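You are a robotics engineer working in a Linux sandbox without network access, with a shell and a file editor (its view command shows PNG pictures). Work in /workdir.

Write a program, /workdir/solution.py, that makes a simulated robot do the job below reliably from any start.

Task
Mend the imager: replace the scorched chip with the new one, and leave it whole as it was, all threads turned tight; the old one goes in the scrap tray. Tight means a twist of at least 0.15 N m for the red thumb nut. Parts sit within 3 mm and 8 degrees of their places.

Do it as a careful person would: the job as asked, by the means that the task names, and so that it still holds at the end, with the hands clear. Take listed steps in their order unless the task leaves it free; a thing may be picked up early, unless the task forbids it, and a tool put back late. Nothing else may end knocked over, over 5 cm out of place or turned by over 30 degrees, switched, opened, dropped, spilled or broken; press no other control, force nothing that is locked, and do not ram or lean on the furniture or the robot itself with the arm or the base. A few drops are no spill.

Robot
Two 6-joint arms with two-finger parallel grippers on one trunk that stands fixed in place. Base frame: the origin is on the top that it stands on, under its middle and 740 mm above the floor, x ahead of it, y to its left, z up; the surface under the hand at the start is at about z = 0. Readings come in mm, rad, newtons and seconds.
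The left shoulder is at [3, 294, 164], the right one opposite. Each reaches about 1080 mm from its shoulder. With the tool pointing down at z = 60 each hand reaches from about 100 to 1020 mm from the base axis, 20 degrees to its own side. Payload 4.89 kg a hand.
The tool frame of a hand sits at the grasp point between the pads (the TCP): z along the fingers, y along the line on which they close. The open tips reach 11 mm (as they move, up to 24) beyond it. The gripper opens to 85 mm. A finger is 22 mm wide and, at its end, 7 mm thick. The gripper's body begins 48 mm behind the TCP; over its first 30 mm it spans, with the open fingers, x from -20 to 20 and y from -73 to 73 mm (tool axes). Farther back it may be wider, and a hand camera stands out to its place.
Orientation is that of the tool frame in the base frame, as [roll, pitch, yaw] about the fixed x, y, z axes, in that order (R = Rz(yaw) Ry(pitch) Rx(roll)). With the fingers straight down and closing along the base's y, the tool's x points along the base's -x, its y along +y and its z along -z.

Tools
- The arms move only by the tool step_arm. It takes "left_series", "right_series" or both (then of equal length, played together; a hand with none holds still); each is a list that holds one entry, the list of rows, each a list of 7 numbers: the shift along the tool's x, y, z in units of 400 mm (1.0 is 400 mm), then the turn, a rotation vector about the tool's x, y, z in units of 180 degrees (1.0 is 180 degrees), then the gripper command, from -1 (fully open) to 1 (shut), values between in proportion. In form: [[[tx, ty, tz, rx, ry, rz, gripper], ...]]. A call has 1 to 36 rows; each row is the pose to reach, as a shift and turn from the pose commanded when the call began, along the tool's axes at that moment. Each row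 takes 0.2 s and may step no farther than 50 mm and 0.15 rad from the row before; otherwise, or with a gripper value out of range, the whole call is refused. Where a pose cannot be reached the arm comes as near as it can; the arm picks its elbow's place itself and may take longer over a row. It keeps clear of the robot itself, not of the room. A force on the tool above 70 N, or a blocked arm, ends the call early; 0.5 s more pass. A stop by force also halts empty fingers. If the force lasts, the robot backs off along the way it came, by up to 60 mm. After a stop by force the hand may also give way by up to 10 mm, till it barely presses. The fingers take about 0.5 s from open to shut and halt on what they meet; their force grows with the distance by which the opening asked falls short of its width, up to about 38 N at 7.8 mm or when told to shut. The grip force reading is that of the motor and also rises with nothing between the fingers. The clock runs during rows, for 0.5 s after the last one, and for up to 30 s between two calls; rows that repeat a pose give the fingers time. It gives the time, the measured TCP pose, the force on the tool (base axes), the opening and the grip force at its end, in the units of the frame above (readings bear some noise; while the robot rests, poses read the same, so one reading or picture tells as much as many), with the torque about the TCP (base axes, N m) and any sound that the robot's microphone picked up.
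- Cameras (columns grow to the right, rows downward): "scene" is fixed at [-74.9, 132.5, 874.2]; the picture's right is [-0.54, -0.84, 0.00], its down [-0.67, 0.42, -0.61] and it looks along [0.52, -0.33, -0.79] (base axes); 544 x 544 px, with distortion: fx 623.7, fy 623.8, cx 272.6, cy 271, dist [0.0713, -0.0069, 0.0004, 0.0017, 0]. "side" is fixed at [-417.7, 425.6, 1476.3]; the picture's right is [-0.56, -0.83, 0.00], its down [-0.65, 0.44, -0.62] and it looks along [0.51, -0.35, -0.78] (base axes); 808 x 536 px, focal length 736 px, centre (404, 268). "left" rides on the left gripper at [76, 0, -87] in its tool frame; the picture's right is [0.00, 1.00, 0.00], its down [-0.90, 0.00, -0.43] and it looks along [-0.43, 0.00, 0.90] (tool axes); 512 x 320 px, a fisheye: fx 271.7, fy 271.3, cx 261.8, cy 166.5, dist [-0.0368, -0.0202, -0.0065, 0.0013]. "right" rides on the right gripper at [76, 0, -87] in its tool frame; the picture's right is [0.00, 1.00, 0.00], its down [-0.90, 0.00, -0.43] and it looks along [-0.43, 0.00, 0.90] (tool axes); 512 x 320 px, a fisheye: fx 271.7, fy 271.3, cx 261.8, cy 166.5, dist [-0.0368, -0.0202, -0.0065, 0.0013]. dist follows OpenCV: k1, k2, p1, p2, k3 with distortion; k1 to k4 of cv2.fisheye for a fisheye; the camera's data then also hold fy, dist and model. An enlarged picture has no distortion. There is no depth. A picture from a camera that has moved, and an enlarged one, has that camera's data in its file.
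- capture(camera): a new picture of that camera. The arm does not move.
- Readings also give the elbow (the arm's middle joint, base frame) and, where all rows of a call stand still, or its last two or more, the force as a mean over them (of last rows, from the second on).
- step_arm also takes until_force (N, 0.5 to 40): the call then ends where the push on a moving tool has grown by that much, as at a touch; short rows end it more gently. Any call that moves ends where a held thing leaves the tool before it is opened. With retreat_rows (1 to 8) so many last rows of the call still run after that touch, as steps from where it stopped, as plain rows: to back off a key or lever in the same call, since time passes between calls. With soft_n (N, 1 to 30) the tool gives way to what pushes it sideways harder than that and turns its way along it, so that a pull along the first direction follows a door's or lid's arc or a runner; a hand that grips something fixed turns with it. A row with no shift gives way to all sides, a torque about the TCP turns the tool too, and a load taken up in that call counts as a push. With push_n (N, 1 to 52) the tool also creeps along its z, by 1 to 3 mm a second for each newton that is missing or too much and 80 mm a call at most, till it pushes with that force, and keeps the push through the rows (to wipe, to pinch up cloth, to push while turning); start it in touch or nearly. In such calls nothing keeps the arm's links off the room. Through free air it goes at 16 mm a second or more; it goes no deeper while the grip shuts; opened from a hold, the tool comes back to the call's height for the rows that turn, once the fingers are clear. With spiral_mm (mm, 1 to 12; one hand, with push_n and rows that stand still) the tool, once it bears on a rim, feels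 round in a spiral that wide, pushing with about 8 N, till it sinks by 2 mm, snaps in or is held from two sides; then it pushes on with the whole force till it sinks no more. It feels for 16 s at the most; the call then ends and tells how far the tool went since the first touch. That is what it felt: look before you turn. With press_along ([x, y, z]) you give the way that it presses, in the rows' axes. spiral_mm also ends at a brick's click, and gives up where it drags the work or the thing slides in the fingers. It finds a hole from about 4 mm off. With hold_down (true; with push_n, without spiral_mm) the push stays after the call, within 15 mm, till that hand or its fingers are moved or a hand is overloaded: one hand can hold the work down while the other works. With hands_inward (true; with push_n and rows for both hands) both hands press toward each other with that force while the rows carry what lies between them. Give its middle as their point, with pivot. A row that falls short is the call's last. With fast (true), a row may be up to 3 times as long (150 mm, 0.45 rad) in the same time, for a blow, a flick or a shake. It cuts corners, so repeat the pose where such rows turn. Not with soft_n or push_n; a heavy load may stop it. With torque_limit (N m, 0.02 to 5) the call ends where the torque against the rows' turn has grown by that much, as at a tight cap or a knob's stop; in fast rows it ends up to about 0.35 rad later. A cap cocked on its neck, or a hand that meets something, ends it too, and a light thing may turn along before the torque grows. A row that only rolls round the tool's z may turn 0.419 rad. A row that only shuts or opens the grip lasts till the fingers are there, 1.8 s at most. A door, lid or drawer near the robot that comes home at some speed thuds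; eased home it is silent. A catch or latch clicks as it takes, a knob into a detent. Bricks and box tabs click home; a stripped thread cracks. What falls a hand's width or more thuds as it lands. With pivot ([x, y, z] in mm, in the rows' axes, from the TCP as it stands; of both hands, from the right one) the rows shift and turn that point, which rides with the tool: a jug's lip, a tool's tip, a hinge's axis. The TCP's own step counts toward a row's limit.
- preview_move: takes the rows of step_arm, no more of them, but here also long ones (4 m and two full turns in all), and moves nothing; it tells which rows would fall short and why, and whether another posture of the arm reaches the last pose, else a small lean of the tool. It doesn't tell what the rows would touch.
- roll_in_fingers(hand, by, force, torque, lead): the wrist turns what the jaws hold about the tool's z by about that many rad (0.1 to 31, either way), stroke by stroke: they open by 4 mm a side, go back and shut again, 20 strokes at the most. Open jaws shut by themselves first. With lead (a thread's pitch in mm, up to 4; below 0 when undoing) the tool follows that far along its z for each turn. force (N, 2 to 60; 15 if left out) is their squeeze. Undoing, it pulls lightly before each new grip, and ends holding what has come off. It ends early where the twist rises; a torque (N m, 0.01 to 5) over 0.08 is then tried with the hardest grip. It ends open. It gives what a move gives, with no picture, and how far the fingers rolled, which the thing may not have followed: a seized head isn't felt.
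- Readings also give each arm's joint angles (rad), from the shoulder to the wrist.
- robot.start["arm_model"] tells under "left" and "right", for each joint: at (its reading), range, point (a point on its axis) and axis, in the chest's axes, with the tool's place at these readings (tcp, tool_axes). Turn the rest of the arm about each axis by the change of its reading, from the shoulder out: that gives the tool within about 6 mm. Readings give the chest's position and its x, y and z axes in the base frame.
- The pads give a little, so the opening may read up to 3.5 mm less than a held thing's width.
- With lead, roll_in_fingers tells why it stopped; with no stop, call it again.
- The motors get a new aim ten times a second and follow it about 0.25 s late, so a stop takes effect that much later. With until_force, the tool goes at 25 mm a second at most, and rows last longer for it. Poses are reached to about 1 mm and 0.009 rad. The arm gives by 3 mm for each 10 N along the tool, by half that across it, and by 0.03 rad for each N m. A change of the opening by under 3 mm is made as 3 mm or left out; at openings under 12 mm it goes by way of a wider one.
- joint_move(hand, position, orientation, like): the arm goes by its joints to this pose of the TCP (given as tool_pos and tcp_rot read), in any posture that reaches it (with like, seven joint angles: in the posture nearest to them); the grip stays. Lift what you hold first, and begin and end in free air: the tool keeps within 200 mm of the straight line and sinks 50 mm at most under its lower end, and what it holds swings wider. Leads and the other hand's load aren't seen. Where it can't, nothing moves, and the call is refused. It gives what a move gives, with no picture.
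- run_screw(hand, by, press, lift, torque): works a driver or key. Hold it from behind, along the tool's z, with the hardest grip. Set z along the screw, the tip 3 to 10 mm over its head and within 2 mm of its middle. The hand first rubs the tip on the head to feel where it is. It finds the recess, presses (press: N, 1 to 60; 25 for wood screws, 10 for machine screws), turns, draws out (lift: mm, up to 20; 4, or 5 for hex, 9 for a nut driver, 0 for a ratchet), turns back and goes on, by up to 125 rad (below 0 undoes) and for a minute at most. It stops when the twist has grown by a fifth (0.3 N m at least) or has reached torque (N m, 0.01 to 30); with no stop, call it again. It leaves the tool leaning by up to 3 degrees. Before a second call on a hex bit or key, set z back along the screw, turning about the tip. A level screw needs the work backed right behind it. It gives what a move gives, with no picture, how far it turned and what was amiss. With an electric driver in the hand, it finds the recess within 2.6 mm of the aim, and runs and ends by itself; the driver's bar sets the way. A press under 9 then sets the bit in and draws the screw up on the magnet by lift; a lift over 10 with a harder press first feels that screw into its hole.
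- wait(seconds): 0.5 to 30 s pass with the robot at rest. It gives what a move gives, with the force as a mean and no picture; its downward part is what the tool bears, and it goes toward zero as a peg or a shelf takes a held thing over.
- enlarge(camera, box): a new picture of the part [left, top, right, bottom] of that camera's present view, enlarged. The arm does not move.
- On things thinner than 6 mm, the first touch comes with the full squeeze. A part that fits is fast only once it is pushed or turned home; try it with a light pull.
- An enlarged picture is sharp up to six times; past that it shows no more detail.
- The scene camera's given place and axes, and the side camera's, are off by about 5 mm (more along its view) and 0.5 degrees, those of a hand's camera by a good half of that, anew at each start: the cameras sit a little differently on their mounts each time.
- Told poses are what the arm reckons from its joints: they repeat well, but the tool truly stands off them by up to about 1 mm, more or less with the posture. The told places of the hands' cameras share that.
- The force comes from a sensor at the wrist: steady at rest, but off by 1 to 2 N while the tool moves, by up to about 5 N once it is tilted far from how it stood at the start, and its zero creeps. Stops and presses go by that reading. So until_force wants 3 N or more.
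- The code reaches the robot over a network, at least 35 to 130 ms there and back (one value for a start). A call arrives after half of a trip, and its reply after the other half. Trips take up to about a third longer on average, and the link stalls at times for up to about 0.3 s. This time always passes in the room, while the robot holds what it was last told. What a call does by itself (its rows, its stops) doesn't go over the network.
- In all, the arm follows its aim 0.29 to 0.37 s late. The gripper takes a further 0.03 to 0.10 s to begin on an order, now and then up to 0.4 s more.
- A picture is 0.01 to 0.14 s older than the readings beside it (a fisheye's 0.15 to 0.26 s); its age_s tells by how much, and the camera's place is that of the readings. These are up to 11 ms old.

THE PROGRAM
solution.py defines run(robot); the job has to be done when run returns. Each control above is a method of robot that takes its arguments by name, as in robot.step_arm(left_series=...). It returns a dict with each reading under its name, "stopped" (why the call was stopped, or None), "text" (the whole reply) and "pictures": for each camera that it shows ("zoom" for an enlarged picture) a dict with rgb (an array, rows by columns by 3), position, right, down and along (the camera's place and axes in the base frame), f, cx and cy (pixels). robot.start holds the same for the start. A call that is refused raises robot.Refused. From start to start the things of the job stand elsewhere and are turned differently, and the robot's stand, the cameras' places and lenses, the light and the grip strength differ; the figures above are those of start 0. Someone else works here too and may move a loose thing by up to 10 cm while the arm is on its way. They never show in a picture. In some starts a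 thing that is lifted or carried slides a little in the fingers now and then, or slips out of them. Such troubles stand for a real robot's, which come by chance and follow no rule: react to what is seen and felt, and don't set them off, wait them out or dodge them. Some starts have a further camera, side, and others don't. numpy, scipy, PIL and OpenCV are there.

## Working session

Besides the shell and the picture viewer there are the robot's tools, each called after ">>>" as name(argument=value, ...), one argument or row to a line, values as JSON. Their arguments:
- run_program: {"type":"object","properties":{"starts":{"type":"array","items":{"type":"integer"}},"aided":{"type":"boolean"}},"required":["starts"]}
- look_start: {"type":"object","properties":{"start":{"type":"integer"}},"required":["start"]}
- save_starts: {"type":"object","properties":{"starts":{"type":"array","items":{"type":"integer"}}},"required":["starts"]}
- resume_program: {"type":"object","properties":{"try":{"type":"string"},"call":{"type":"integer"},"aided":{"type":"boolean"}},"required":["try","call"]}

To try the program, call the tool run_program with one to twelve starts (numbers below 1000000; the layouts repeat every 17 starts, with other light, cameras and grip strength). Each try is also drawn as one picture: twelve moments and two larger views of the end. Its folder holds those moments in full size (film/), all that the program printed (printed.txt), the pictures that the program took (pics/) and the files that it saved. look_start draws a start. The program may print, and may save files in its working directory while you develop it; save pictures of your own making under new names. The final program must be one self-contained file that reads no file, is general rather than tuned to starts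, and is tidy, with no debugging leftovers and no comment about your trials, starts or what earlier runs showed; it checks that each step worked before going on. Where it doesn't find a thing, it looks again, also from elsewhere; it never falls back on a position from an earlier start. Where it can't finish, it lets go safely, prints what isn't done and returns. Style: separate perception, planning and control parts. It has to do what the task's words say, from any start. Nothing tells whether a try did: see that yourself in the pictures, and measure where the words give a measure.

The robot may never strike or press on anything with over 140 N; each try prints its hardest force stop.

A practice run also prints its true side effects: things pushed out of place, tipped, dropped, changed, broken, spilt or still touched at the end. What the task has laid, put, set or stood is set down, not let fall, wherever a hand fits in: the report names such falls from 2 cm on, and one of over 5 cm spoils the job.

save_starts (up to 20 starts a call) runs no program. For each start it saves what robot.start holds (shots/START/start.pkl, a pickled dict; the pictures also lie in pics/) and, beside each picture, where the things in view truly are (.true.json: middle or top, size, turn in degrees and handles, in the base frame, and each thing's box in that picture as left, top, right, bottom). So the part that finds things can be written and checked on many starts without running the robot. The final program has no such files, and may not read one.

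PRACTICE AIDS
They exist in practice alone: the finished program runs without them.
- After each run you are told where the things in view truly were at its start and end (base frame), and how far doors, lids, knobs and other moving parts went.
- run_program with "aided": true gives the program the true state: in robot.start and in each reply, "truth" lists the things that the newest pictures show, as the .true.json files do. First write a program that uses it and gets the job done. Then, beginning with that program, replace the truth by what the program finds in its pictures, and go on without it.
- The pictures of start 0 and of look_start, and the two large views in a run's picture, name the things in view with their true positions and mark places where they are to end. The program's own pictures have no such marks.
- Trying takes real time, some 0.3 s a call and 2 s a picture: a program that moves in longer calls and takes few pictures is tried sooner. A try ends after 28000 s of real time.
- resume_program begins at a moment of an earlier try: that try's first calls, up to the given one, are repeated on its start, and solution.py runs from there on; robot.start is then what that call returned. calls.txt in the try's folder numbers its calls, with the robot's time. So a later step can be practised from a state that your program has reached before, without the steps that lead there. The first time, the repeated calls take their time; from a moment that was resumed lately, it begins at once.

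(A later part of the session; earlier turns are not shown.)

```bash
cd /workdir && cat build.sh && wc -l src/* && cat src/00_head.py src/10_geometry.py src/20_things.py
```

```text
#!/bin/bash
# build.sh [extra dev files]: concatenate the sources into solution.py
cd /workdir; cat src/*.py "$@" > solution.py; python3 -m pyflakes solution.py 2>/dev/null; python3 -c "import ast;ast.parse(open('solution.py').read())"; wc -l solution.py
   25 src/00_head.py
  156 src/10_geometry.py
  187 src/20_things.py
  114 src/30_view.py
   71 src/33_ground.py
  228 src/35_fit.py
  214 src/50_planning.py
   92 src/60_arm.py
  283 src/70_skills.py
  127 src/80_job.py
 1497 total
"""Mend the imager: swap its scorched chip for the new one and put it together again.

The right hand does the work and looks with its own camera. Each part is found in pictures,
carried, and looked at again where it was put; a step that did not work is done anew.
"""

import itertools
from dataclasses import dataclass, field
from functools import cache, cached_property

import cv2
import numpy as np
from numpy.linalg import inv, norm
from scipy import ndimage
from scipy.spatial.transform import Rotation


class Mishap(Exception):
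    """A step went wrong in a way that another attempt may put right."""


class Failure(Exception):
    """The job cannot be carried on."""


# --------------------------------------------------------------------------------------
# Geometry: poses are 4 x 4 matrices, lengths are mm, angles are rad
# --------------------------------------------------------------------------------------

UP = np.array([0.0, 0.0, 1.0])


def unit(vector):
    return np.asarray(vector, float) / norm(vector)


def pose(place=(0, 0, 0), turn=(0, 0, 0)):
    """A pose from a place and either a rotation vector or a rotation matrix."""
    matrix = np.eye(4)
    turn = np.asarray(turn, float)
    matrix[:3, :3] = turn if turn.ndim == 2 else cv2.Rodrigues(turn)[0]
    matrix[:3, 3] = place
    return matrix


def level(x, y, z, yaw):
    return pose((x, y, z), (0, 0, yaw))


def raised(matrix, by):
    return pose(by * UP) @ matrix


def apply(matrix, points):
    return np.asarray(points, float) @ matrix[:3, :3].T + matrix[:3, 3]


def yaw_of(matrix):
    return np.arctan2(matrix[1, 0], matrix[0, 0])


def turn_of(matrix):
    return Rotation.from_matrix(matrix[:3, :3]).as_rotvec()


def angle_between(first, second):
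    return np.arccos(np.clip(np.dot(first, second), -1, 1))


def difference(first, second):
    """How far two poses are apart, and by what angle."""
    step = inv(first) @ second
    return norm(step[:3, 3]), norm(turn_of(step))


def moved(matrix, frame, by):
    """A pose shifted along and turned about the axes of another frame."""
    return frame @ pose(by[:3], by[3:]) @ inv(frame) @ matrix


def directions(count):
    """Unit vectors that are spread evenly over all directions."""
    height = np.linspace(1, -1, count)
    angle, radius = np.pi * (3 - np.sqrt(5)) * np.arange(count), np.sqrt(1 - height ** 2)
    return np.column_stack([radius * np.cos(angle), radius * np.sin(angle), height])


class Shape:
    """A rigid body made of boxes and upright drums, with the edges that a camera can see.

    A box is (x, y, length, width, bottom, top) and a drum is (x, y, radius, bottom, top).
    Rings (x, y, z, radius) and frames (x, y, z, length, width) are outlines on level faces.
    Blocks are boxes that take up room but have no edges of their own.
    """

    SPACING = 1.5
    SIDES = directions(90)

    def __init__(self, boxes=(), drums=(), rings=(), frames=(), blocks=()):
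        self.boxes = [(np.array([x - l / 2, y - w / 2, z0]), np.array([x + l / 2, y + w / 2, z1]))
                      for x, y, l, w, z0, z1 in [*boxes, *blocks]]
        self.drums = list(drums)
        self.pieces = [np.array(list(itertools.product(*zip(low, high)))) for low, high in self.boxes]
        rims = [np.vstack([self._ring(x, y, z, r) for z in (z0, z1)]) for x, y, r, z0, z1 in drums]
        self.pieces += [rim[:, :3] for rim in rims]
        self.corners = np.vstack(self.pieces)
        self.centre = (self.corners.min(0) + self.corners.max(0)) / 2
        self.radius = norm(self.corners - self.centre, axis=1).max()
        lines = rims + [self._ring(*ring) for ring in rings]
        for x, y, z, l, w in [*frames, *((x, y, z, l, w) for x, y, l, w, z0, z1 in boxes for z in (z0, z1))]:
            corners = [(x + i * l / 2, y + j * w / 2, z) for i, j in ((1, 1), (-1, 1), (-1, -1), (1, -1))]
            lines += [self._line(corners[k - 1], corners[k]) for k in range(4)]
        lines += [self._line((x + i * l / 2, y + j * w / 2, z0), (x + i * l / 2, y + j * w / 2, z1))
                  for x, y, l, w, z0, z1 in boxes if z1 - z0 > 4 for i in (1, -1) for j in (1, -1)]
        self.lines = np.vstack(lines)
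        self.outline = self.lines[::1 + len(self.lines) // 100, :3]

    def _line(self, start, end):
        start, end = np.array(start, float), np.array(end, float)
        count = max(1, round(norm(end - start) / self.SPACING))
        share = (np.arange(count)[:, None] + 0.5) / count
        return np.hstack([start + share * (end - start), np.tile(unit(end - start), (count, 1))])

    def _ring(self, x, y, z, radius):
        angle = np.linspace(0, 2 * np.pi, max(20, round(2 * np.pi * radius / self.SPACING)), endpoint=False)
        cos, sin, flat = np.cos(angle), np.sin(angle), np.zeros_like(angle)
        return np.column_stack([x + radius * cos, y + radius * sin, flat + z, -sin, cos, flat])

    def hides(self, points, eye, margin=-0.15):
        """Which points this shape, grown by the margin, hides from the eye (all in its own frame)."""
        ray = eye - points
        ray[np.abs(ray) < 1e-9] = 1e-9
        hidden = np.zeros(len(points), bool)
        for low, high in self.boxes:
            first, second = (low - margin - points) / ray, (high + margin - points) / ray
            enter, leave = np.minimum(first, second).max(1), np.maximum(first, second).min(1)
            hidden |= np.maximum(enter, 0) < np.minimum(leave, 1)
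        for x, y, radius, bottom, top in self.drums:
            offset = points[:, :2] - (x, y)
            square = (ray[:, :2] ** 2).sum(1)
            middle = -(offset * ray[:, :2]).sum(1) / square
            half = np.sqrt(np.maximum(middle ** 2 - ((offset ** 2).sum(1) - (radius + margin) ** 2) / square, 0))
            first, second = (bottom - margin - points[:, 2]) / ray[:, 2], (top + margin - points[:, 2]) / ray[:, 2]
            enter = np.maximum(middle - half, np.minimum(first, second))
            leave = np.minimum(middle + half, np.maximum(first, second))
            hidden |= np.maximum(enter, 0) < np.minimum(leave, 1)
        return hidden

    def edges_seen_from(self, eye):
        """Rows of a point on a visible edge and that edge's direction."""
        lines = [self.lines]
        for x, y, radius, bottom, top in self.drums:
            away = np.hypot(eye[0] - x, eye[1] - y)
            if away > 2 * radius:
                for side in (1, -1):
                    angle = np.arctan2(eye[1] - y, eye[0] - x) + side * np.arccos(radius / away)
                    limb = (x + radius * np.cos(angle), y + radius * np.sin(angle))
                    lines.append(self._line((*limb, bottom), (*limb, top)))
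        lines = np.vstack(lines)
        return lines[~self.hides(lines[:, :3], eye)]

    @cached_property
    def sketches(self):
        """A few points of the visible edges, measured from the centre, as seen from each side."""
        seen = [self.edges_seen_from(self.centre + 300 * side) for side in self.SIDES]
        sketches = np.array([lines[np.linspace(0, len(lines) - 1, 72).astype(int)] for lines in seen])
        sketches[..., :3] -= self.centre
        return sketches

    def resting(self, turn):
        """Its pose when it lies turned like that on the level z = 0, with its centre over the origin."""
        turned = pose(turn=turn)
        return pose((*-apply(turned, self.centre)[:2], -apply(turned, self.corners)[:, 2].min()), turn)


def pieces_of(things):
    """The corners of the convex pieces of some (shape, pose) pairs, the lowest piece first."""
    return sorted((apply(where, piece) for shape, where in things for piece in shape.pieces),
                  key=lambda corners: corners[:, 2].max())


# --------------------------------------------------------------------------------------
# The things of the job, and the hand
# --------------------------------------------------------------------------------------

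STUD_X = 37.0
STUD_TOP = 94.5
NUT_ON_STUD = 5.0  # how far above its seat a nut rests before its thread has caught
PITCH = 0.8
TRAY_FLOOR = 4.0
FULL_GAP = 85.0


@dataclass(frozen=True)
class Grip:
    """A way to hold a part: the point between the pads, and how far the fingertips reach past it."""

    pinch: tuple
    depth: float
    width: float
    turn: float
    seats: bool = True  # whether it holds the part steadily enough to fit it

    @property
    def opening(self):
        return self.width + 16


@dataclass(eq=False)
class Thing:
    """Something to be found or moved. Its pose is where it was last seen or put, if that is known."""

    name: str
    shape: Shape
    tone: tuple  # bounds of its redness, blueness and brightness, set against the table's
    skin: list  # points that show this tone from most sides
    grips: list = ()
    seat: np.ndarray = None  # its place in the imager
    lies: list = ()  # the turns in which it can lie other than upright
    round: bool = False
    reversible: bool = False  # it is the same upside down
    pose: np.ndarray = None
    rests: list = field(init=False)

    def __post_init__(self):
        self.skin = np.array(self.skin, float)
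        self.rests = [self.shape.resting(turn) for turn in [(0, 0, 0), *self.lies]]

    @property
    def centre(self):
        return apply(self.pose, self.shape.centre)

    def alike(self, where, reference):
        """Of the poses that look the same as the given one, that which is turned most like the reference."""
        middle = pose(self.shape.centre)
        if self.round:
            back = where[:3, :3].T @ reference[:3, :3]
            return where @ level(0, 0, 0, np.arctan2(back[1, 0] - back[0, 1], back[0, 0] + back[1, 1]))
        if self.reversible and where[2, 2] < 0:
            where = where @ middle @ pose(turn=(np.pi, 0, 0)) @ inv(middle)
        return min((where, where @ level(0, 0, 0, np.pi)), key=lambda same: difference(same, reference)[1])


def mirrored(x, y, *rest):
    return [(i * x, j * y, *rest) for i in (1, -1) for j in (1, -1)]


def at_studs(*rest):
    return [(STUD_X, 0, *rest), (-STUD_X, 0, *rest)]


def lattice(xs, ys, zs):
    return list(itertools.product(xs, ys, zs))


def grips(pinch, depth, width, turns=(0, np.pi), seats=True):
    return [Grip(pinch, depth, width, turn, seats) for turn in turns]


def slab(width):
    return Shape(boxes=[(0, 0, 90, width, 0, 8)],
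                 rings=[ring for z in (0, 8) for ring in (*at_studs(z, 3.25), (0, 0, z, 8))])


def chip(name, tone):
    return Thing(name, Shape(boxes=[(0, 0, 42, 32, 0, 10)], frames=[(0, 0, 10, 18, 13)]), tone,
                 lattice((-16, 16), (-9, 0, 9), (6,)) + lattice((-5, 5), (-12, 12), (6,)),
                 grips((0, 0, 6), 3, 32) + grips((0, 0, 6), 3, 42, (np.pi / 2, -np.pi / 2), seats=False),
                 pose(52 * UP), [(np.pi / 2, 0, 0), (-np.pi / 2, 0, 0), (0, np.pi / 2, 0), (np.pi, 0, 0)])


def nut(side):
    return Thing("thumb nut", Shape(drums=[(0, 0, 11.25, 22, 32), (0, 0, 5.1, 3, 22), (0, 0, 7.45, 0, 3)],
                                    rings=[(0, 0, 0, 2.67), (0, 0, 32, 2.67)]),
                 RED, lattice((-5, 5), (-5, 5), (27,)) + lattice((0,), (0,), (2, 7, 12, 17)),
                 grips((0, 0, 27), 6, 22, np.arange(12) * np.pi / 6), pose((side * STUD_X, 0, 85)),
                 [(0, 1.4, 0), (np.pi, 0, 0)], round=True)


RED = ((0.85, -0.5, -3), (4, 0.35, 1.5))
BASE_PLATE, BODY, LENS = (0, 0, 170, 100, 0, 6.5), (0, 0, 108, 70, 8, 49), (0, -60, 38, 50, 10, 50)
CHAMFERED = [(0, 0, 167, 97, 6.5, 8), (0, 0, 102, 64, 49, 52)]
CONNECTORS = [(0, 23.5, 56, 8, 2, 13), (0, -23.5, 56, 8, 2, 13)]


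class Kit:
    """All things of the job."""

    def __init__(self):
        self.whole = Thing(
            "imager", Shape(boxes=[BASE_PLATE, BODY, (0, 0, 112, 56, 70, 72), (0, 0, 92, 34, 80, 85)],
                            drums=at_studs(11.25, 107, 117)),
            RED, [(side * STUD_X + x, y, 113) for side in (1, -1) for x in (-4, 4) for y in (-4, 4)])
        self.housing = Thing(
            "housing", Shape(boxes=[BASE_PLATE, BODY, *mirrored(23.4, 14.85, 2.2, 9, 52, 55.3),
                                    *mirrored(19.9, 18.35, 9, 2.2, 52, 55.3)],
                             drums=at_studs(4.5, 52, 59.3) + at_studs(2.45, 59.3, STUD_TOP),
                             rings=mirrored(76.4, 40.4, 8.5, 3), blocks=[*CHAMFERED, LENS],
                             frames=[(0, 0, 8, 167, 97), (0, 0, 52, 102, 64), (0, 0, 52, 24, 16)]), (), [])
        self.tray = Thing(
            "scrap tray", Shape(frames=[(0, 0, 0, 130, 100), (0, 0, 25, 130, 100), (0, 0, 25, 123, 93),
                                        (0, 0, TRAY_FLOOR, 123, 93)],
                                blocks=[(0, 0, 130, 100, 0, TRAY_FLOOR)]
                                + [(side * 63, 0, 3, 99, 0, 25) for side in (1, -1)]
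                                + [(0, side * 48, 129, 3, 0, 25) for side in (1, -1)]),
            ((0.4, -3, -1.5), (1.0, -0.55, 1)), lattice((-52, -20, 20, 52), (-37, 37), (12,)))
        self.old_chip = chip("scorched chip", ((0.47, -0.45, -2), (0.9, -0.06, -0.1)))
        self.new_chip = chip("new chip", ((0.22, -0.35, -0.4), (0.65, 0.1, 2)))
        self.frame = Thing("contact frame", slab(36), ((0.42, -0.8, -1.2), (0.85, -0.25, 1)),
                           lattice((-28, -16, 16, 28), (-11, 11), (4,)), grips((0, 0, 5), 3.5, 36),
                           pose(62 * UP), [(np.pi / 2, 0, 0)], reversible=True)
        self.board = Thing(
            "driver board", Shape(boxes=[(0, 0, 112, 56, 0, 2), *CONNECTORS, *mirrored(44, 21, 11, 9, 2, 3.4)],
                                  rings=[*at_studs(2, 3.25), (0, 0, 2, 8)],
                                  frames=[(0, side * 23.5, 13, 50, 3) for side in (1, -1)]),
            ((-0.8, -1, -2), (0.2, -0.2, 0.4)), lattice((-48, -28, -16, 16, 28, 48), (-8, 8), (1,)),
            grips((0, 0, 7), 4.8, 55), pose(70 * UP), [(np.pi, 0, 0)])
        self.plate = Thing("backing plate", slab(28), ((-0.4, 0.24, -2), (0.4, 1, 0.6)),
                           lattice((-28, -16, 16, 28), (-8, 8), (4,)),
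                           grips((0, 0, 5), 3, 28) + grips((44, 0, 5), 1.7, 28, seats=False)
                           + grips((-44, 0, 5), 1.7, 28, seats=False),
                           pose(72 * UP), [(np.pi / 2, 0, 0)], reversible=True)
        self.cooler = Thing(
            "cooler", Shape(boxes=[(0, 0, 92, 34, 0, 5), *((k * 4.55, 0, 1.5, 34, 5, 20) for k in range(-4, 5))],
                            rings=at_studs(0, 3.25) + at_studs(5, 3.25)),
            ((0.24, -0.2, -1), (0.6, 0.15, 2)), lattice((-42, -28, 28, 42), (-10, 10), (3,)),
            grips((0, 0, 12), 6.7, 34), pose(80 * UP), [(np.pi, 0, 0), (np.pi / 2, 0, 0)])
        self.nuts = [nut(1), nut(-1)]
        self.stack = [self.frame, self.board, self.plate, self.cooler]
        self.built_in = [self.old_chip, *self.stack, *self.nuts]
        self.all = [self.housing, self.tray, self.new_chip, *self.built_in]

    def assemble(self, imager):
        """Take the imager to stand whole at a pose."""
        self.housing.pose = imager
        for part in self.built_in:
            part.pose = self.seat_of(part)

    def seat_of(self, part):
        return self.housing.pose @ part.seat

    def placed(self, but=None):
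        """The (shape, pose) pairs of the things whose places are known."""
        return [(thing.shape, thing.pose) for thing in self.all if thing is not but and thing.pose is not None]


def tip_reach(gap):
    """How far the fingertips stand beyond the TCP at an opening."""
    return np.sqrt(57.1 ** 2 - (gap / 2 - 5) ** 2) - 32.2


def fingers(gap):
    """The boxes of the fingers, their links and the palm at an opening, in the tool frame."""
    tip = tip_reach(gap)
    return [(0, 0, 44, 130, -80, -42)] + [box for side in (1, -1) for box in (
        (0, side * (gap / 2 + 4), 22, 8, tip - 38, tip),
        (0, side * (gap / 2 + 10), 24, 8, tip - 38, tip - 12),
        (0, side * (gap / 2 + 16), 38, 30, tip - 70, tip - 36))]


@cache
def hand_points(gap):
    """Points on the outline of the whole hand, with its camera and wrist, in the tool frame."""
    body = Shape(boxes=[(0, 0, 40, 146, -80, -48), (80, 0, 44, 40, -125, -78), (-45, 0, 24, 50, -125, -80)],
                 drums=[(0, 0, 42, -140, -80), (0, 0, 42, -200, -170), (0, 0, 65, -300, -230)])
    return np.vstack([Shape(boxes=fingers(gap)).lines[::2, :3], body.lines[::7, :3]])
```

```bash
cd /workdir && cat src/30_view.py src/33_ground.py src/35_fit.py
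```

```text
# --------------------------------------------------------------------------------------
# Perception: pictures
# --------------------------------------------------------------------------------------

TABLE_TONE = ((-0.22, -0.16, -9), (0.17, 0.16, 9))
BEARINGS = 8


def sample(image, pixels):
    pixels = np.asarray(pixels, np.float32)
    return cv2.remap(image, pixels[..., 0], pixels[..., 1], cv2.INTER_LINEAR)


class View:
    """An undistorted picture of the hand camera, with where the hand stood and how wide it was open."""

    def __init__(self, picture, tool, gap, mount):
        self.rgb = picture["rgb"].astype(np.float32)
        self.focal = picture["f"]
        self.centre = np.array([picture["cx"], picture["cy"]])
        self.size = np.array(self.rgb.shape[1::-1])
        axes = np.column_stack([picture["right"], picture["down"], picture["along"]])
        self.told = pose(picture["position"], Rotation.from_matrix(axes).as_matrix())
        self.hand = (Shape(boxes=fingers(gap)), tool)
        self.remount(mount)
        smooth = cv2.GaussianBlur(self.rgb, (0, 0), 0.9)
        self.slopes = [cv2.Sobel(smooth, cv2.CV_32F, 1 - k, k, scale=1 / 8) for k in (0, 1)]
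        self.grain = max(0.25, np.median(np.sqrt((self.slopes[0] ** 2 + self.slopes[1] ** 2).sum(2))))

    def remount(self, mount):
        """Correct the camera's told pose by how it truly sits on its mount."""
        self.camera = self.told @ mount
        self.eye = self.camera[:3, 3]

    def project(self, points):
        seen = (points - self.eye) @ self.camera[:3, :3]
        return self.focal * seen[..., :2] / np.maximum(seen[..., 2:], 1.0) + self.centre

    def cells(self, points):
        """The row and column that show each point; those outside of the picture fall on its border."""
        pixels = np.clip(self.project(points) + 0.5, 0, self.size - 1).astype(int)
        return pixels[..., 1], pixels[..., 0]

    def screen(self, things):
        """For each pixel, the height below which some (shape, pose) pairs may hide what lies there."""
        heights = np.full(self.rgb.shape[:2], -np.inf, np.float32)
        for piece in pieces_of(things):
            outline = cv2.convexHull(self.project(piece).astype(np.int32))
            cv2.fillConvexPoly(heights, outline, float(piece[:, 2].max()))
        return heights

    @cached_property
    def open(self):
        """Which pixels lie inside the border and beside the fingers."""
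        return np.pad(np.isinf(self.screen([self.hand]))[2:-2, 2:-2], 2)

    @cached_property
    def tone(self):
        """Redness, blueness and brightness, set against the table's so that the light drops out."""
        red, green, blue = cv2.split(np.log(cv2.GaussianBlur(self.rgb, (0, 0), 1.3) + 4))
        tone = np.dstack([red - green, blue - green, green])
        table = (tone[..., 0] < -0.2) & (np.abs(tone[..., 1]) < 0.22)
        return tone - (np.median(tone[table], axis=0) if table.any() else 0)

    def tinted(self, bounds):
        return ((self.tone > bounds[0]) & (self.tone < bounds[1])).all(2) & self.open

    @cached_property
    def edge_distances(self):
        """For each bearing, how far each pixel is from an edge that runs that way."""
        by_x, by_y = self.slopes
        edges = cv2.Canny(*((16 * slope).astype(np.int16) for slope in self.slopes),
                          16 * 1.5 * self.grain, 16 * 3 * self.grain, L2gradient=True) > 0
        doubled = np.arctan2(-2 * (by_x * by_y).sum(2), (by_y ** 2 - by_x ** 2).sum(2))
        runs = [edges & (np.cos(doubled - 2 * np.pi * k / BEARINGS) > 0.78) for k in range(BEARINGS)]
        return np.array([cv2.distanceTransform((~run).astype(np.uint8), cv2.DIST_L2, 3) for run in runs])

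    def shows(self, points, others=()):
        """Which points are in the picture, hidden neither by the hand nor by other (shape, pose) pairs."""
        pixels = self.project(points)
        shown = ((pixels > 3) & (pixels < self.size - 4)).all(1)
        for shape, where in [self.hand, *others]:
            back = inv(where)
            shown[shown] = ~shape.hides(apply(back, points[shown]), apply(back, self.eye), margin=0.4)
        return shown

    def match(self, shape, where, reach, others=()):
        """Seek each visible edge of a shape in the picture, up to so many pixels to either side.

        Gives the edge points (shape frame), their normals in the picture, where along these the
        picture's edge lies, how far that is from the shape's edge, and its clearness (0 to 1).
        """
        lines = shape.edges_seen_from(apply(inv(where), self.eye))
        points, ways = np.hsplit(lines[self.shows(apply(where, lines[:, :3]), others)], 2)
        if not len(points):
            return points, np.zeros((0, 2)), np.zeros(0), np.zeros(0), np.zeros(0)
        pixels = self.project(apply(where, points))
        along = self.project(apply(where, points + 0.1 * ways)) - pixels
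        normals = along[:, ::-1] * (1, -1) / np.maximum(norm(along, axis=1, keepdims=True), 1e-9)
        steps = np.arange(-reach - 0.5, reach + 0.51, 0.5)
        probes = pixels[:, None] + steps[:, None] * normals[:, None]
        by_x, by_y = (sample(slope, probes) for slope in self.slopes)
        nx, ny = normals[:, 0, None, None], normals[:, 1, None, None]
        across, askew = ((by_x * nx + by_y * ny) ** 2).sum(2), ((by_x * ny - by_y * nx) ** 2).sum(2)
        strength = np.sqrt(np.maximum(across - 3 * askew, 0))
        before, here, after = strength[:, :-2], strength[:, 1:-1], strength[:, 2:]
        clear = (here >= before) * (here > after) * here ** 2 / (here ** 2 + (3 * self.grain) ** 2)
        merit = clear * here ** 0.25 * np.exp(-(steps[1:-1] / reach) ** 2)
        best = (np.arange(len(points)), merit.argmax(1))
        bend = np.minimum(before[best] - 2 * here[best] + after[best], -1e-6)
        offsets = steps[1:-1][best[1]] + np.clip(0.25 * (before[best] - after[best]) / bend, -0.25, 0.25)
        return points, normals, (pixels * normals).sum(1) + offsets, offsets, clear[best]


# --------------------------------------------------------------------------------------
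# Perception: a map of heights
# --------------------------------------------------------------------------------------

CELL = 2.0
MAP_CORNER = np.array([-150.0, -800.0])
MAP_SIZE = (500, 560)
MAP = np.dstack([*(np.indices(MAP_SIZE) * CELL + MAP_CORNER[:, None, None]), np.zeros(MAP_SIZE)])


def under(grid, points):
    """What a map holds below each point."""
    index = np.clip((points[..., :2] - MAP_CORNER) / CELL + 0.5, 0, np.array(MAP_SIZE) - 1).astype(int)
    return grid[index[..., 0], index[..., 1]]


def overlap(heights, points):
    """How far some points would have to rise to be clear; below zero if they are."""
    return (under(heights, points) - points[..., 2]).max(-1)


def distance_from(place):
    return norm(MAP[..., :2] - place[:2], axis=2)


def distance_to(mask):
    return cv2.distanceTransform((~mask).astype(np.uint8), cv2.DIST_L2, 5) * CELL


def widened(heights, margin):
    width = 1 + 2 * round(margin / CELL)
    return cv2.dilate(heights, cv2.getStructuringElement(cv2.MORPH_ELLIPSE, (width, width)))


def heights_of(things):
    """A map of the tops of some (shape, pose) pairs."""
    heights = np.zeros(MAP_SIZE, np.float32)
    for piece in pieces_of(things):
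        outline = np.round(16 * (piece[:, 1::-1] - MAP_CORNER[::-1]) / CELL).astype(np.int32)
        cv2.fillConvexPoly(heights, cv2.convexHull(outline), float(piece[:, 2].max()), shift=4)
    return heights


class Ground:
    """Where the table has been seen bare, and how high to reckon with whatever else stands on it."""

    def __init__(self, arm_base):
        self.robot = (distance_from(np.zeros(2)) < 55) | (distance_from(arm_base) < 70)
        self.bare = np.zeros(MAP_SIZE, bool)
        self.barred = np.zeros(MAP_SIZE, bool)
        self.tall = self.robot
        self.strange = np.zeros(MAP_SIZE, np.float32)

    def learn(self, views, things):
        """Take in the bare table in some views. What else is there is low if it is narrow, and tall if wide."""
        for view in views:
            self.bare |= ndimage.binary_opening(view.tinted(TABLE_TONE), iterations=2)[view.cells(MAP)]
        self.bare |= distance_to(heights_of(things) > 0) < 5
        taken = ndimage.binary_opening(~self.bare, iterations=3, border_value=1) | self.robot
        self.tall = taken & (distance_to(distance_to(~taken) > 42) < 60)
        heights = np.where(self.tall, np.minimum(40 + 4 * distance_to(~self.tall), 280), 11 * taken)
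        self.strange = heights.astype(np.float32)

    def bar(self, place, radius):
        """Put nothing more where something unseen was in the way."""
        self.barred |= distance_from(place) < radius

    def heights(self, things):
        return np.maximum(self.strange, heights_of(things))


# --------------------------------------------------------------------------------------
# Perception: finding things in pictures
# --------------------------------------------------------------------------------------

ANY_WAY = (3, 3, 3, 0.1, 0.1, 0.1)
LEVEL = (3, 3, 1e-3, 1e-5, 1e-5, 0.1)
IN_FINGERS = (3, 0.4, 2, 0.01, 0.06, 0.01)


def adjust(views, things, spread, others=(), reaches=(6, 4, 3, 2)):
    """Find the numbers that best lay shapes on the edges in the views.

    things(numbers) gives the (shape, pose) pairs; spread tells how far each number may well be from 0.
    """
    spread = np.asarray(spread, float)
    scaled = np.zeros(len(spread))
    for reach in reaches:
        placed = things(scaled * spread)
        matches = [(k, view, view.match(*thing, reach, [*others, *placed[:k], *placed[k + 1:]]))
                   for view in views for k, thing in enumerate(placed)]

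        def misses(trial):
            tried = things(trial * spread)
            return np.concatenate([(view.project(apply(tried[k][1], points)) * normals).sum(1) - goal
                                   for k, view, (points, normals, goal, _, _) in matches])

        clear = np.concatenate([match[4] for _, _, match in matches])
        for _ in range(3):
            miss = misses(scaled)
            slopes = np.column_stack([(misses(scaled + step) - miss) / 1e-2 for step in 1e-2 * np.eye(len(spread))])
            weights = 0.3 * clear / (1 + (miss / (0.3 * reach)) ** 2)
            scaled -= np.linalg.solve(slopes.T @ (weights[:, None] * slopes) + np.eye(len(spread)),
                                      slopes.T @ (weights * miss) + scaled)
    return scaled * spread


def agreement(views, shape, where, others=()):
    """The share of a shape's visible edges that the views bear out."""
    matches = [view.match(shape, where, 2, others) for view in views]
    merit = np.concatenate([clear * (np.abs(offsets) < 1.6) for _, _, _, offsets, clear in matches])
    return merit.sum() / max(len(merit), 40 * len(views))


def tint(views, thing, where, others=()):
    """The share of a thing's visible skin that has its tone."""
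    points = apply(where, thing.skin)
    tinted = np.concatenate([view.tinted(thing.tone)[view.cells(points[view.shows(points, others)])]
                             for view in views])
    return tinted.mean() if len(tinted) else 0.5


@dataclass
class Sighting:
    pose: np.ndarray
    merit: float


def refine(views, thing, guess, spread, others=(), axes=np.eye(3)):
    """Lay a thing on the views from a close guess, letting it shift along and turn about the given axes."""
    frame = pose(apply(guess, thing.shape.centre), axes)
    by = adjust(views, lambda trial: [(thing.shape, moved(guess, frame, trial))], spread, others)
    where = moved(guess, frame, by)
    merit = agreement(views, thing.shape, where, others) * min(1, 0.3 + 1.4 * tint(views, thing, where, others))
    return Sighting(where, merit)


class Swarm:
    """Many rough guesses at a thing's pose, which are weighed all at once."""

    def __init__(self, views, thing, turns, centres, others=(), support=None):
        self.views, self.thing, self.turns, self.centres, self.support = views, thing, turns, centres, support
        self.priors = np.ones(len(centres))
        self.tints = [cv2.GaussianBlur(view.tinted(thing.tone).astype(np.float32), (0, 0), 1.5) for view in views]
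        self.screens = [np.where(view.open, view.screen(others) - 4, np.inf) for view in views]

    def _placed(self, offsets):
        return offsets @ self.turns.transpose(0, 2, 1) + self.centres[:, None]

    def weigh(self, slack):
        """Sort the guesses by how near their edges lie to the pictures', and by how they cover the thing's tone."""
        shape = self.thing.shape
        skin = self._placed(self.thing.skin - shape.centre)
        outline = self._placed(shape.outline - shape.centre)
        around = self._placed(1.7 * (shape.outline[::4] - shape.centre))
        hits, counts = np.zeros((2, 3, len(self.centres)))
        for view, tinted, screen in zip(self.views, self.tints, self.screens):
            toward = view.eye - self.centres
            sketch = shape.sketches[((toward[:, None] @ self.turns)[:, 0] @ shape.SIDES.T).argmax(1)]
            edges = self._placed(sketch[..., :3])
            along = view.project(self._placed(sketch[..., :3] + sketch[..., 3:])) - view.project(edges)
            bearing = np.round(np.arctan2(along[..., 1], along[..., 0]) * BEARINGS / np.pi).astype(int) % BEARINGS
            leeway = 0.7 + slack * view.focal / norm(toward, axis=1, keepdims=True)
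            for k, points in enumerate((edges, skin, around)):
                cells = view.cells(points)
                shown = points[..., 2] > screen[cells]
                found = tinted[cells] if k else 1 / (1 + (view.edge_distances[(bearing, *cells)] / leeway) ** 2)
                hits[k] += (shown * found).mean(1)
                counts[k] += shown.mean(1)
        on_edges, on_skin, on_around = hits / (counts + 0.4)
        priors = 1 - 0.6 * on_around ** 2
        if self.support is not None:
            priors *= plausibility(outline, self.turns, self.support, 4 + 2 * slack)
        order = np.argsort(-on_edges * (0.25 + on_skin) * priors)
        self.turns, self.centres, self.priors = self.turns[order], self.centres[order], priors[order]

    def leaders(self, count, apart, turned):
        """The best guesses that differ from all better ones by so many mm or such an angle, half at most in a spot."""
        free, chosen = np.ones(len(self.centres), bool), []
        while free.any() and len(chosen) < count:
            k = free.argmax()
            chosen.append(k)
            away = norm(self.centres - self.centres[k], axis=1)
            cosines = np.einsum("nij,ij->nj", self.turns, self.turns[k])
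            same = (away < apart) & (cosines[:, 2] > np.cos(turned))
            if not self.thing.round:
                same &= np.abs(cosines[:, 0]) > np.cos(turned)
            free &= ~same & (away > 30 if (away[chosen] < 30).sum() >= count / 2 else True)
        return chosen

    def breed(self, count, slack, spread, random):
        """Replace the guesses by the leading ones and scattered copies of them."""
        turned = slack / self.thing.shape.radius
        parents = self.leaders(count, 2 * slack, min(3 * turned, 0.6))
        scatter = random.normal(size=(30, len(parents), 6)) * random.random((30, 1, 1)) * (np.array(spread) > 0.01)
        scatter[0] = 0
        scatter, parents = scatter.reshape(-1, 6), np.tile(parents, 30)
        self.centres = self.centres[parents] + slack * scatter[:, :3]
        self.turns = Rotation.from_rotvec(1.5 * turned * scatter[:, 3:]).as_matrix() @ self.turns[parents]

    def pose(self, index):
        return pose(self.centres[index], self.turns[index]) @ pose(-self.thing.shape.centre)


def plausibility(outlines, turns, support, slack):
    """A thing neither floats nor lies inside others, and is likelier low than high, and upright than not."""
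    clearance = outlines[..., 2] - under(support, outlines)
    amiss = np.maximum(clearance.min(-1), 0) + np.maximum(-np.median(clearance, axis=-1), 0)
    attitude = 0.87 + 0.04 * turns[:, 2, 2] + 0.09 * turns[:, 2, 2] ** 2
    return attitude / (1 + (amiss / slack) ** 2) / (1 + outlines[..., 2].min(-1) / 500)


def likely_centres(views, thing, others, support, region):
    """Points in a region where the centre of a thing could be, and how well its tone shows round each."""
    spots = MAP[::2, ::2][region[::2, ::2]]
    tops = under(widened(support, min(thing.shape.radius / 2, 25)), spots)
    lying = [apply(rest, thing.shape.centre)[2] for rest in thing.rests]
    centres = np.vstack([spots[z < tops + max(lying) + 3] + z * UP for z in np.arange(min(lying), 135, 6)])
    centres = centres[centres[:, 2] > under(support, centres)]
    reach = norm(thing.skin - thing.shape.centre, axis=1).min()
    hits = count = 0
    for view in views:
        width = 3 + 2 * int(reach * view.focal / view.eye[2])
        tinted = cv2.morphologyEx(view.tinted(thing.tone).astype(np.uint8), cv2.MORPH_OPEN, np.ones((3, 3)))
        cells = view.cells(centres)
        shown = view.open[cells] * (centres[:, 2] > view.screen(others)[cells]).astype(float)
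        hits += shown * cv2.dilate(tinted, np.ones((width, width)))[cells]
        count += shown
    return centres, (hits / (count + 0.5)) ** 6 / (1 + (centres[:, 2] / 30) ** 2)


def search(views, thing, others, region):
    """Sightings of a thing that lies in a region of the map, on the table or on others; the likeliest first."""
    spread = ANY_WAY if thing.grips else LEVEL
    support = widened(heights_of(others if thing.grips else []), 2)
    centres, chances = likely_centres(views, thing, others, support, region)
    if not chances.sum():
        return []
    random, count = np.random.default_rng(0), 6000
    rests = random.choice([rest[:3, :3] for rest in thing.rests + thing.rests[:1] * 2], count)
    tilts = random.normal(size=(count, 3)) * random.choice([0, 0.15, 0.5], (count, 1)) * bool(thing.grips)
    yaws = random.uniform(-np.pi, np.pi, (count, 1)) * UP
    swarm = Swarm(views, thing, (Rotation.from_rotvec(tilts) * Rotation.from_rotvec(yaws)).as_matrix() @ rests,
                  centres[random.choice(len(centres), count, p=chances / chances.sum())], others, support)
    swarm.weigh(5)
    for parents, slack in ((120, 6), (80, 5), (50, 4), (40, 3), (30, 2.2), (24, 1.6), (20, 1.1)):
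        swarm.breed(parents, slack, spread, random)
        swarm.weigh(0.6 * slack)
    leaders = swarm.leaders(10, 4, 0.25)
    sightings = [refine(views, thing, swarm.pose(k), spread, others) for k in leaders]
    return [sightings[k] for k in np.argsort(-swarm.priors[leaders] * [seen.merit for seen in sightings])]


def find_in_hand(view, part, expected, pinch, others):
    """A held part may have slid along the pads and swung about the point where they pinch it."""
    tool = view.hand[1]
    frame = pose(apply(expected, pinch), tool[:3, :3])
    guesses = np.array([moved(expected, frame, (x, 0, z, 0, swing, 0)) for x, z, swing in itertools.product(
        np.arange(-15, 15.1, 1.5), np.arange(-3, 12.1, 1.5), np.arange(-0.56, 0.57, 0.07))])
    swarm = Swarm([view], part, guesses[:, :3, :3], guesses[:, :3, :3] @ part.shape.centre + guesses[:, :3, 3])
    swarm.weigh(0.8)
    unmoved, *slid = [refine([view], part, guess, IN_FINGERS, others, tool[:3, :3])
                      for guess in [expected, *map(swarm.pose, swarm.leaders(8, 2.5, 0.12))]]
    best = max(slid, key=lambda seen: seen.merit)
    return best if best.merit > 1.08 * unmoved.merit else unmoved


def settled(views, thing, seen, others):
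    """The sighting made level on the table or in the tray, if the views bear that out as well."""
    centre = apply(seen.pose, thing.shape.centre)
    for floor in (0, TRAY_FLOOR):
        if seen.pose[2, 2] > np.cos(0.2) and abs(centre[2] - floor - thing.shape.centre[2]) < 2.5:
            flat = refine(views, thing, level(*centre[:2], floor, yaw_of(seen.pose)) @ thing.rests[0], LEVEL, others)
            if flat.merit > 0.92 * seen.merit:
                return flat
    return seen


def lens_forward(views, imager):
    """The imager's outline looks the same from both sides; its dark lens tells which is the front."""
    def brightness(where):
        points = apply(where, lattice((-8, 0, 8), (-62, -70, -78), (32,)))
        return np.median([view.tone[..., 2][view.cells(point)] for view in views for point in points
                          if view.open[view.cells(point)]] or [0])
    return min((imager, imager @ level(0, 0, 0, np.pi)), key=brightness)


def calibrate(views, things, imager, mount, reaches):
    """How the camera sits on its mount, and where the imager stands, from views round the latter."""
    def placed(numbers):
        for view in views:
            view.remount(mount @ pose(numbers[:3], numbers[3:6]))
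        return [(shape, imager @ level(*numbers[6:8], 0, numbers[8]) @ seat) for shape, seat in things]

    numbers = adjust(views, placed, (2, 2, 2, 0.005, 0.005, 0.005, 3, 3, 0.03), reaches=reaches)
    placed(numbers)
    return mount @ pose(numbers[:3], numbers[3:6]), imager @ level(*numbers[6:8], 0, numbers[8])
```

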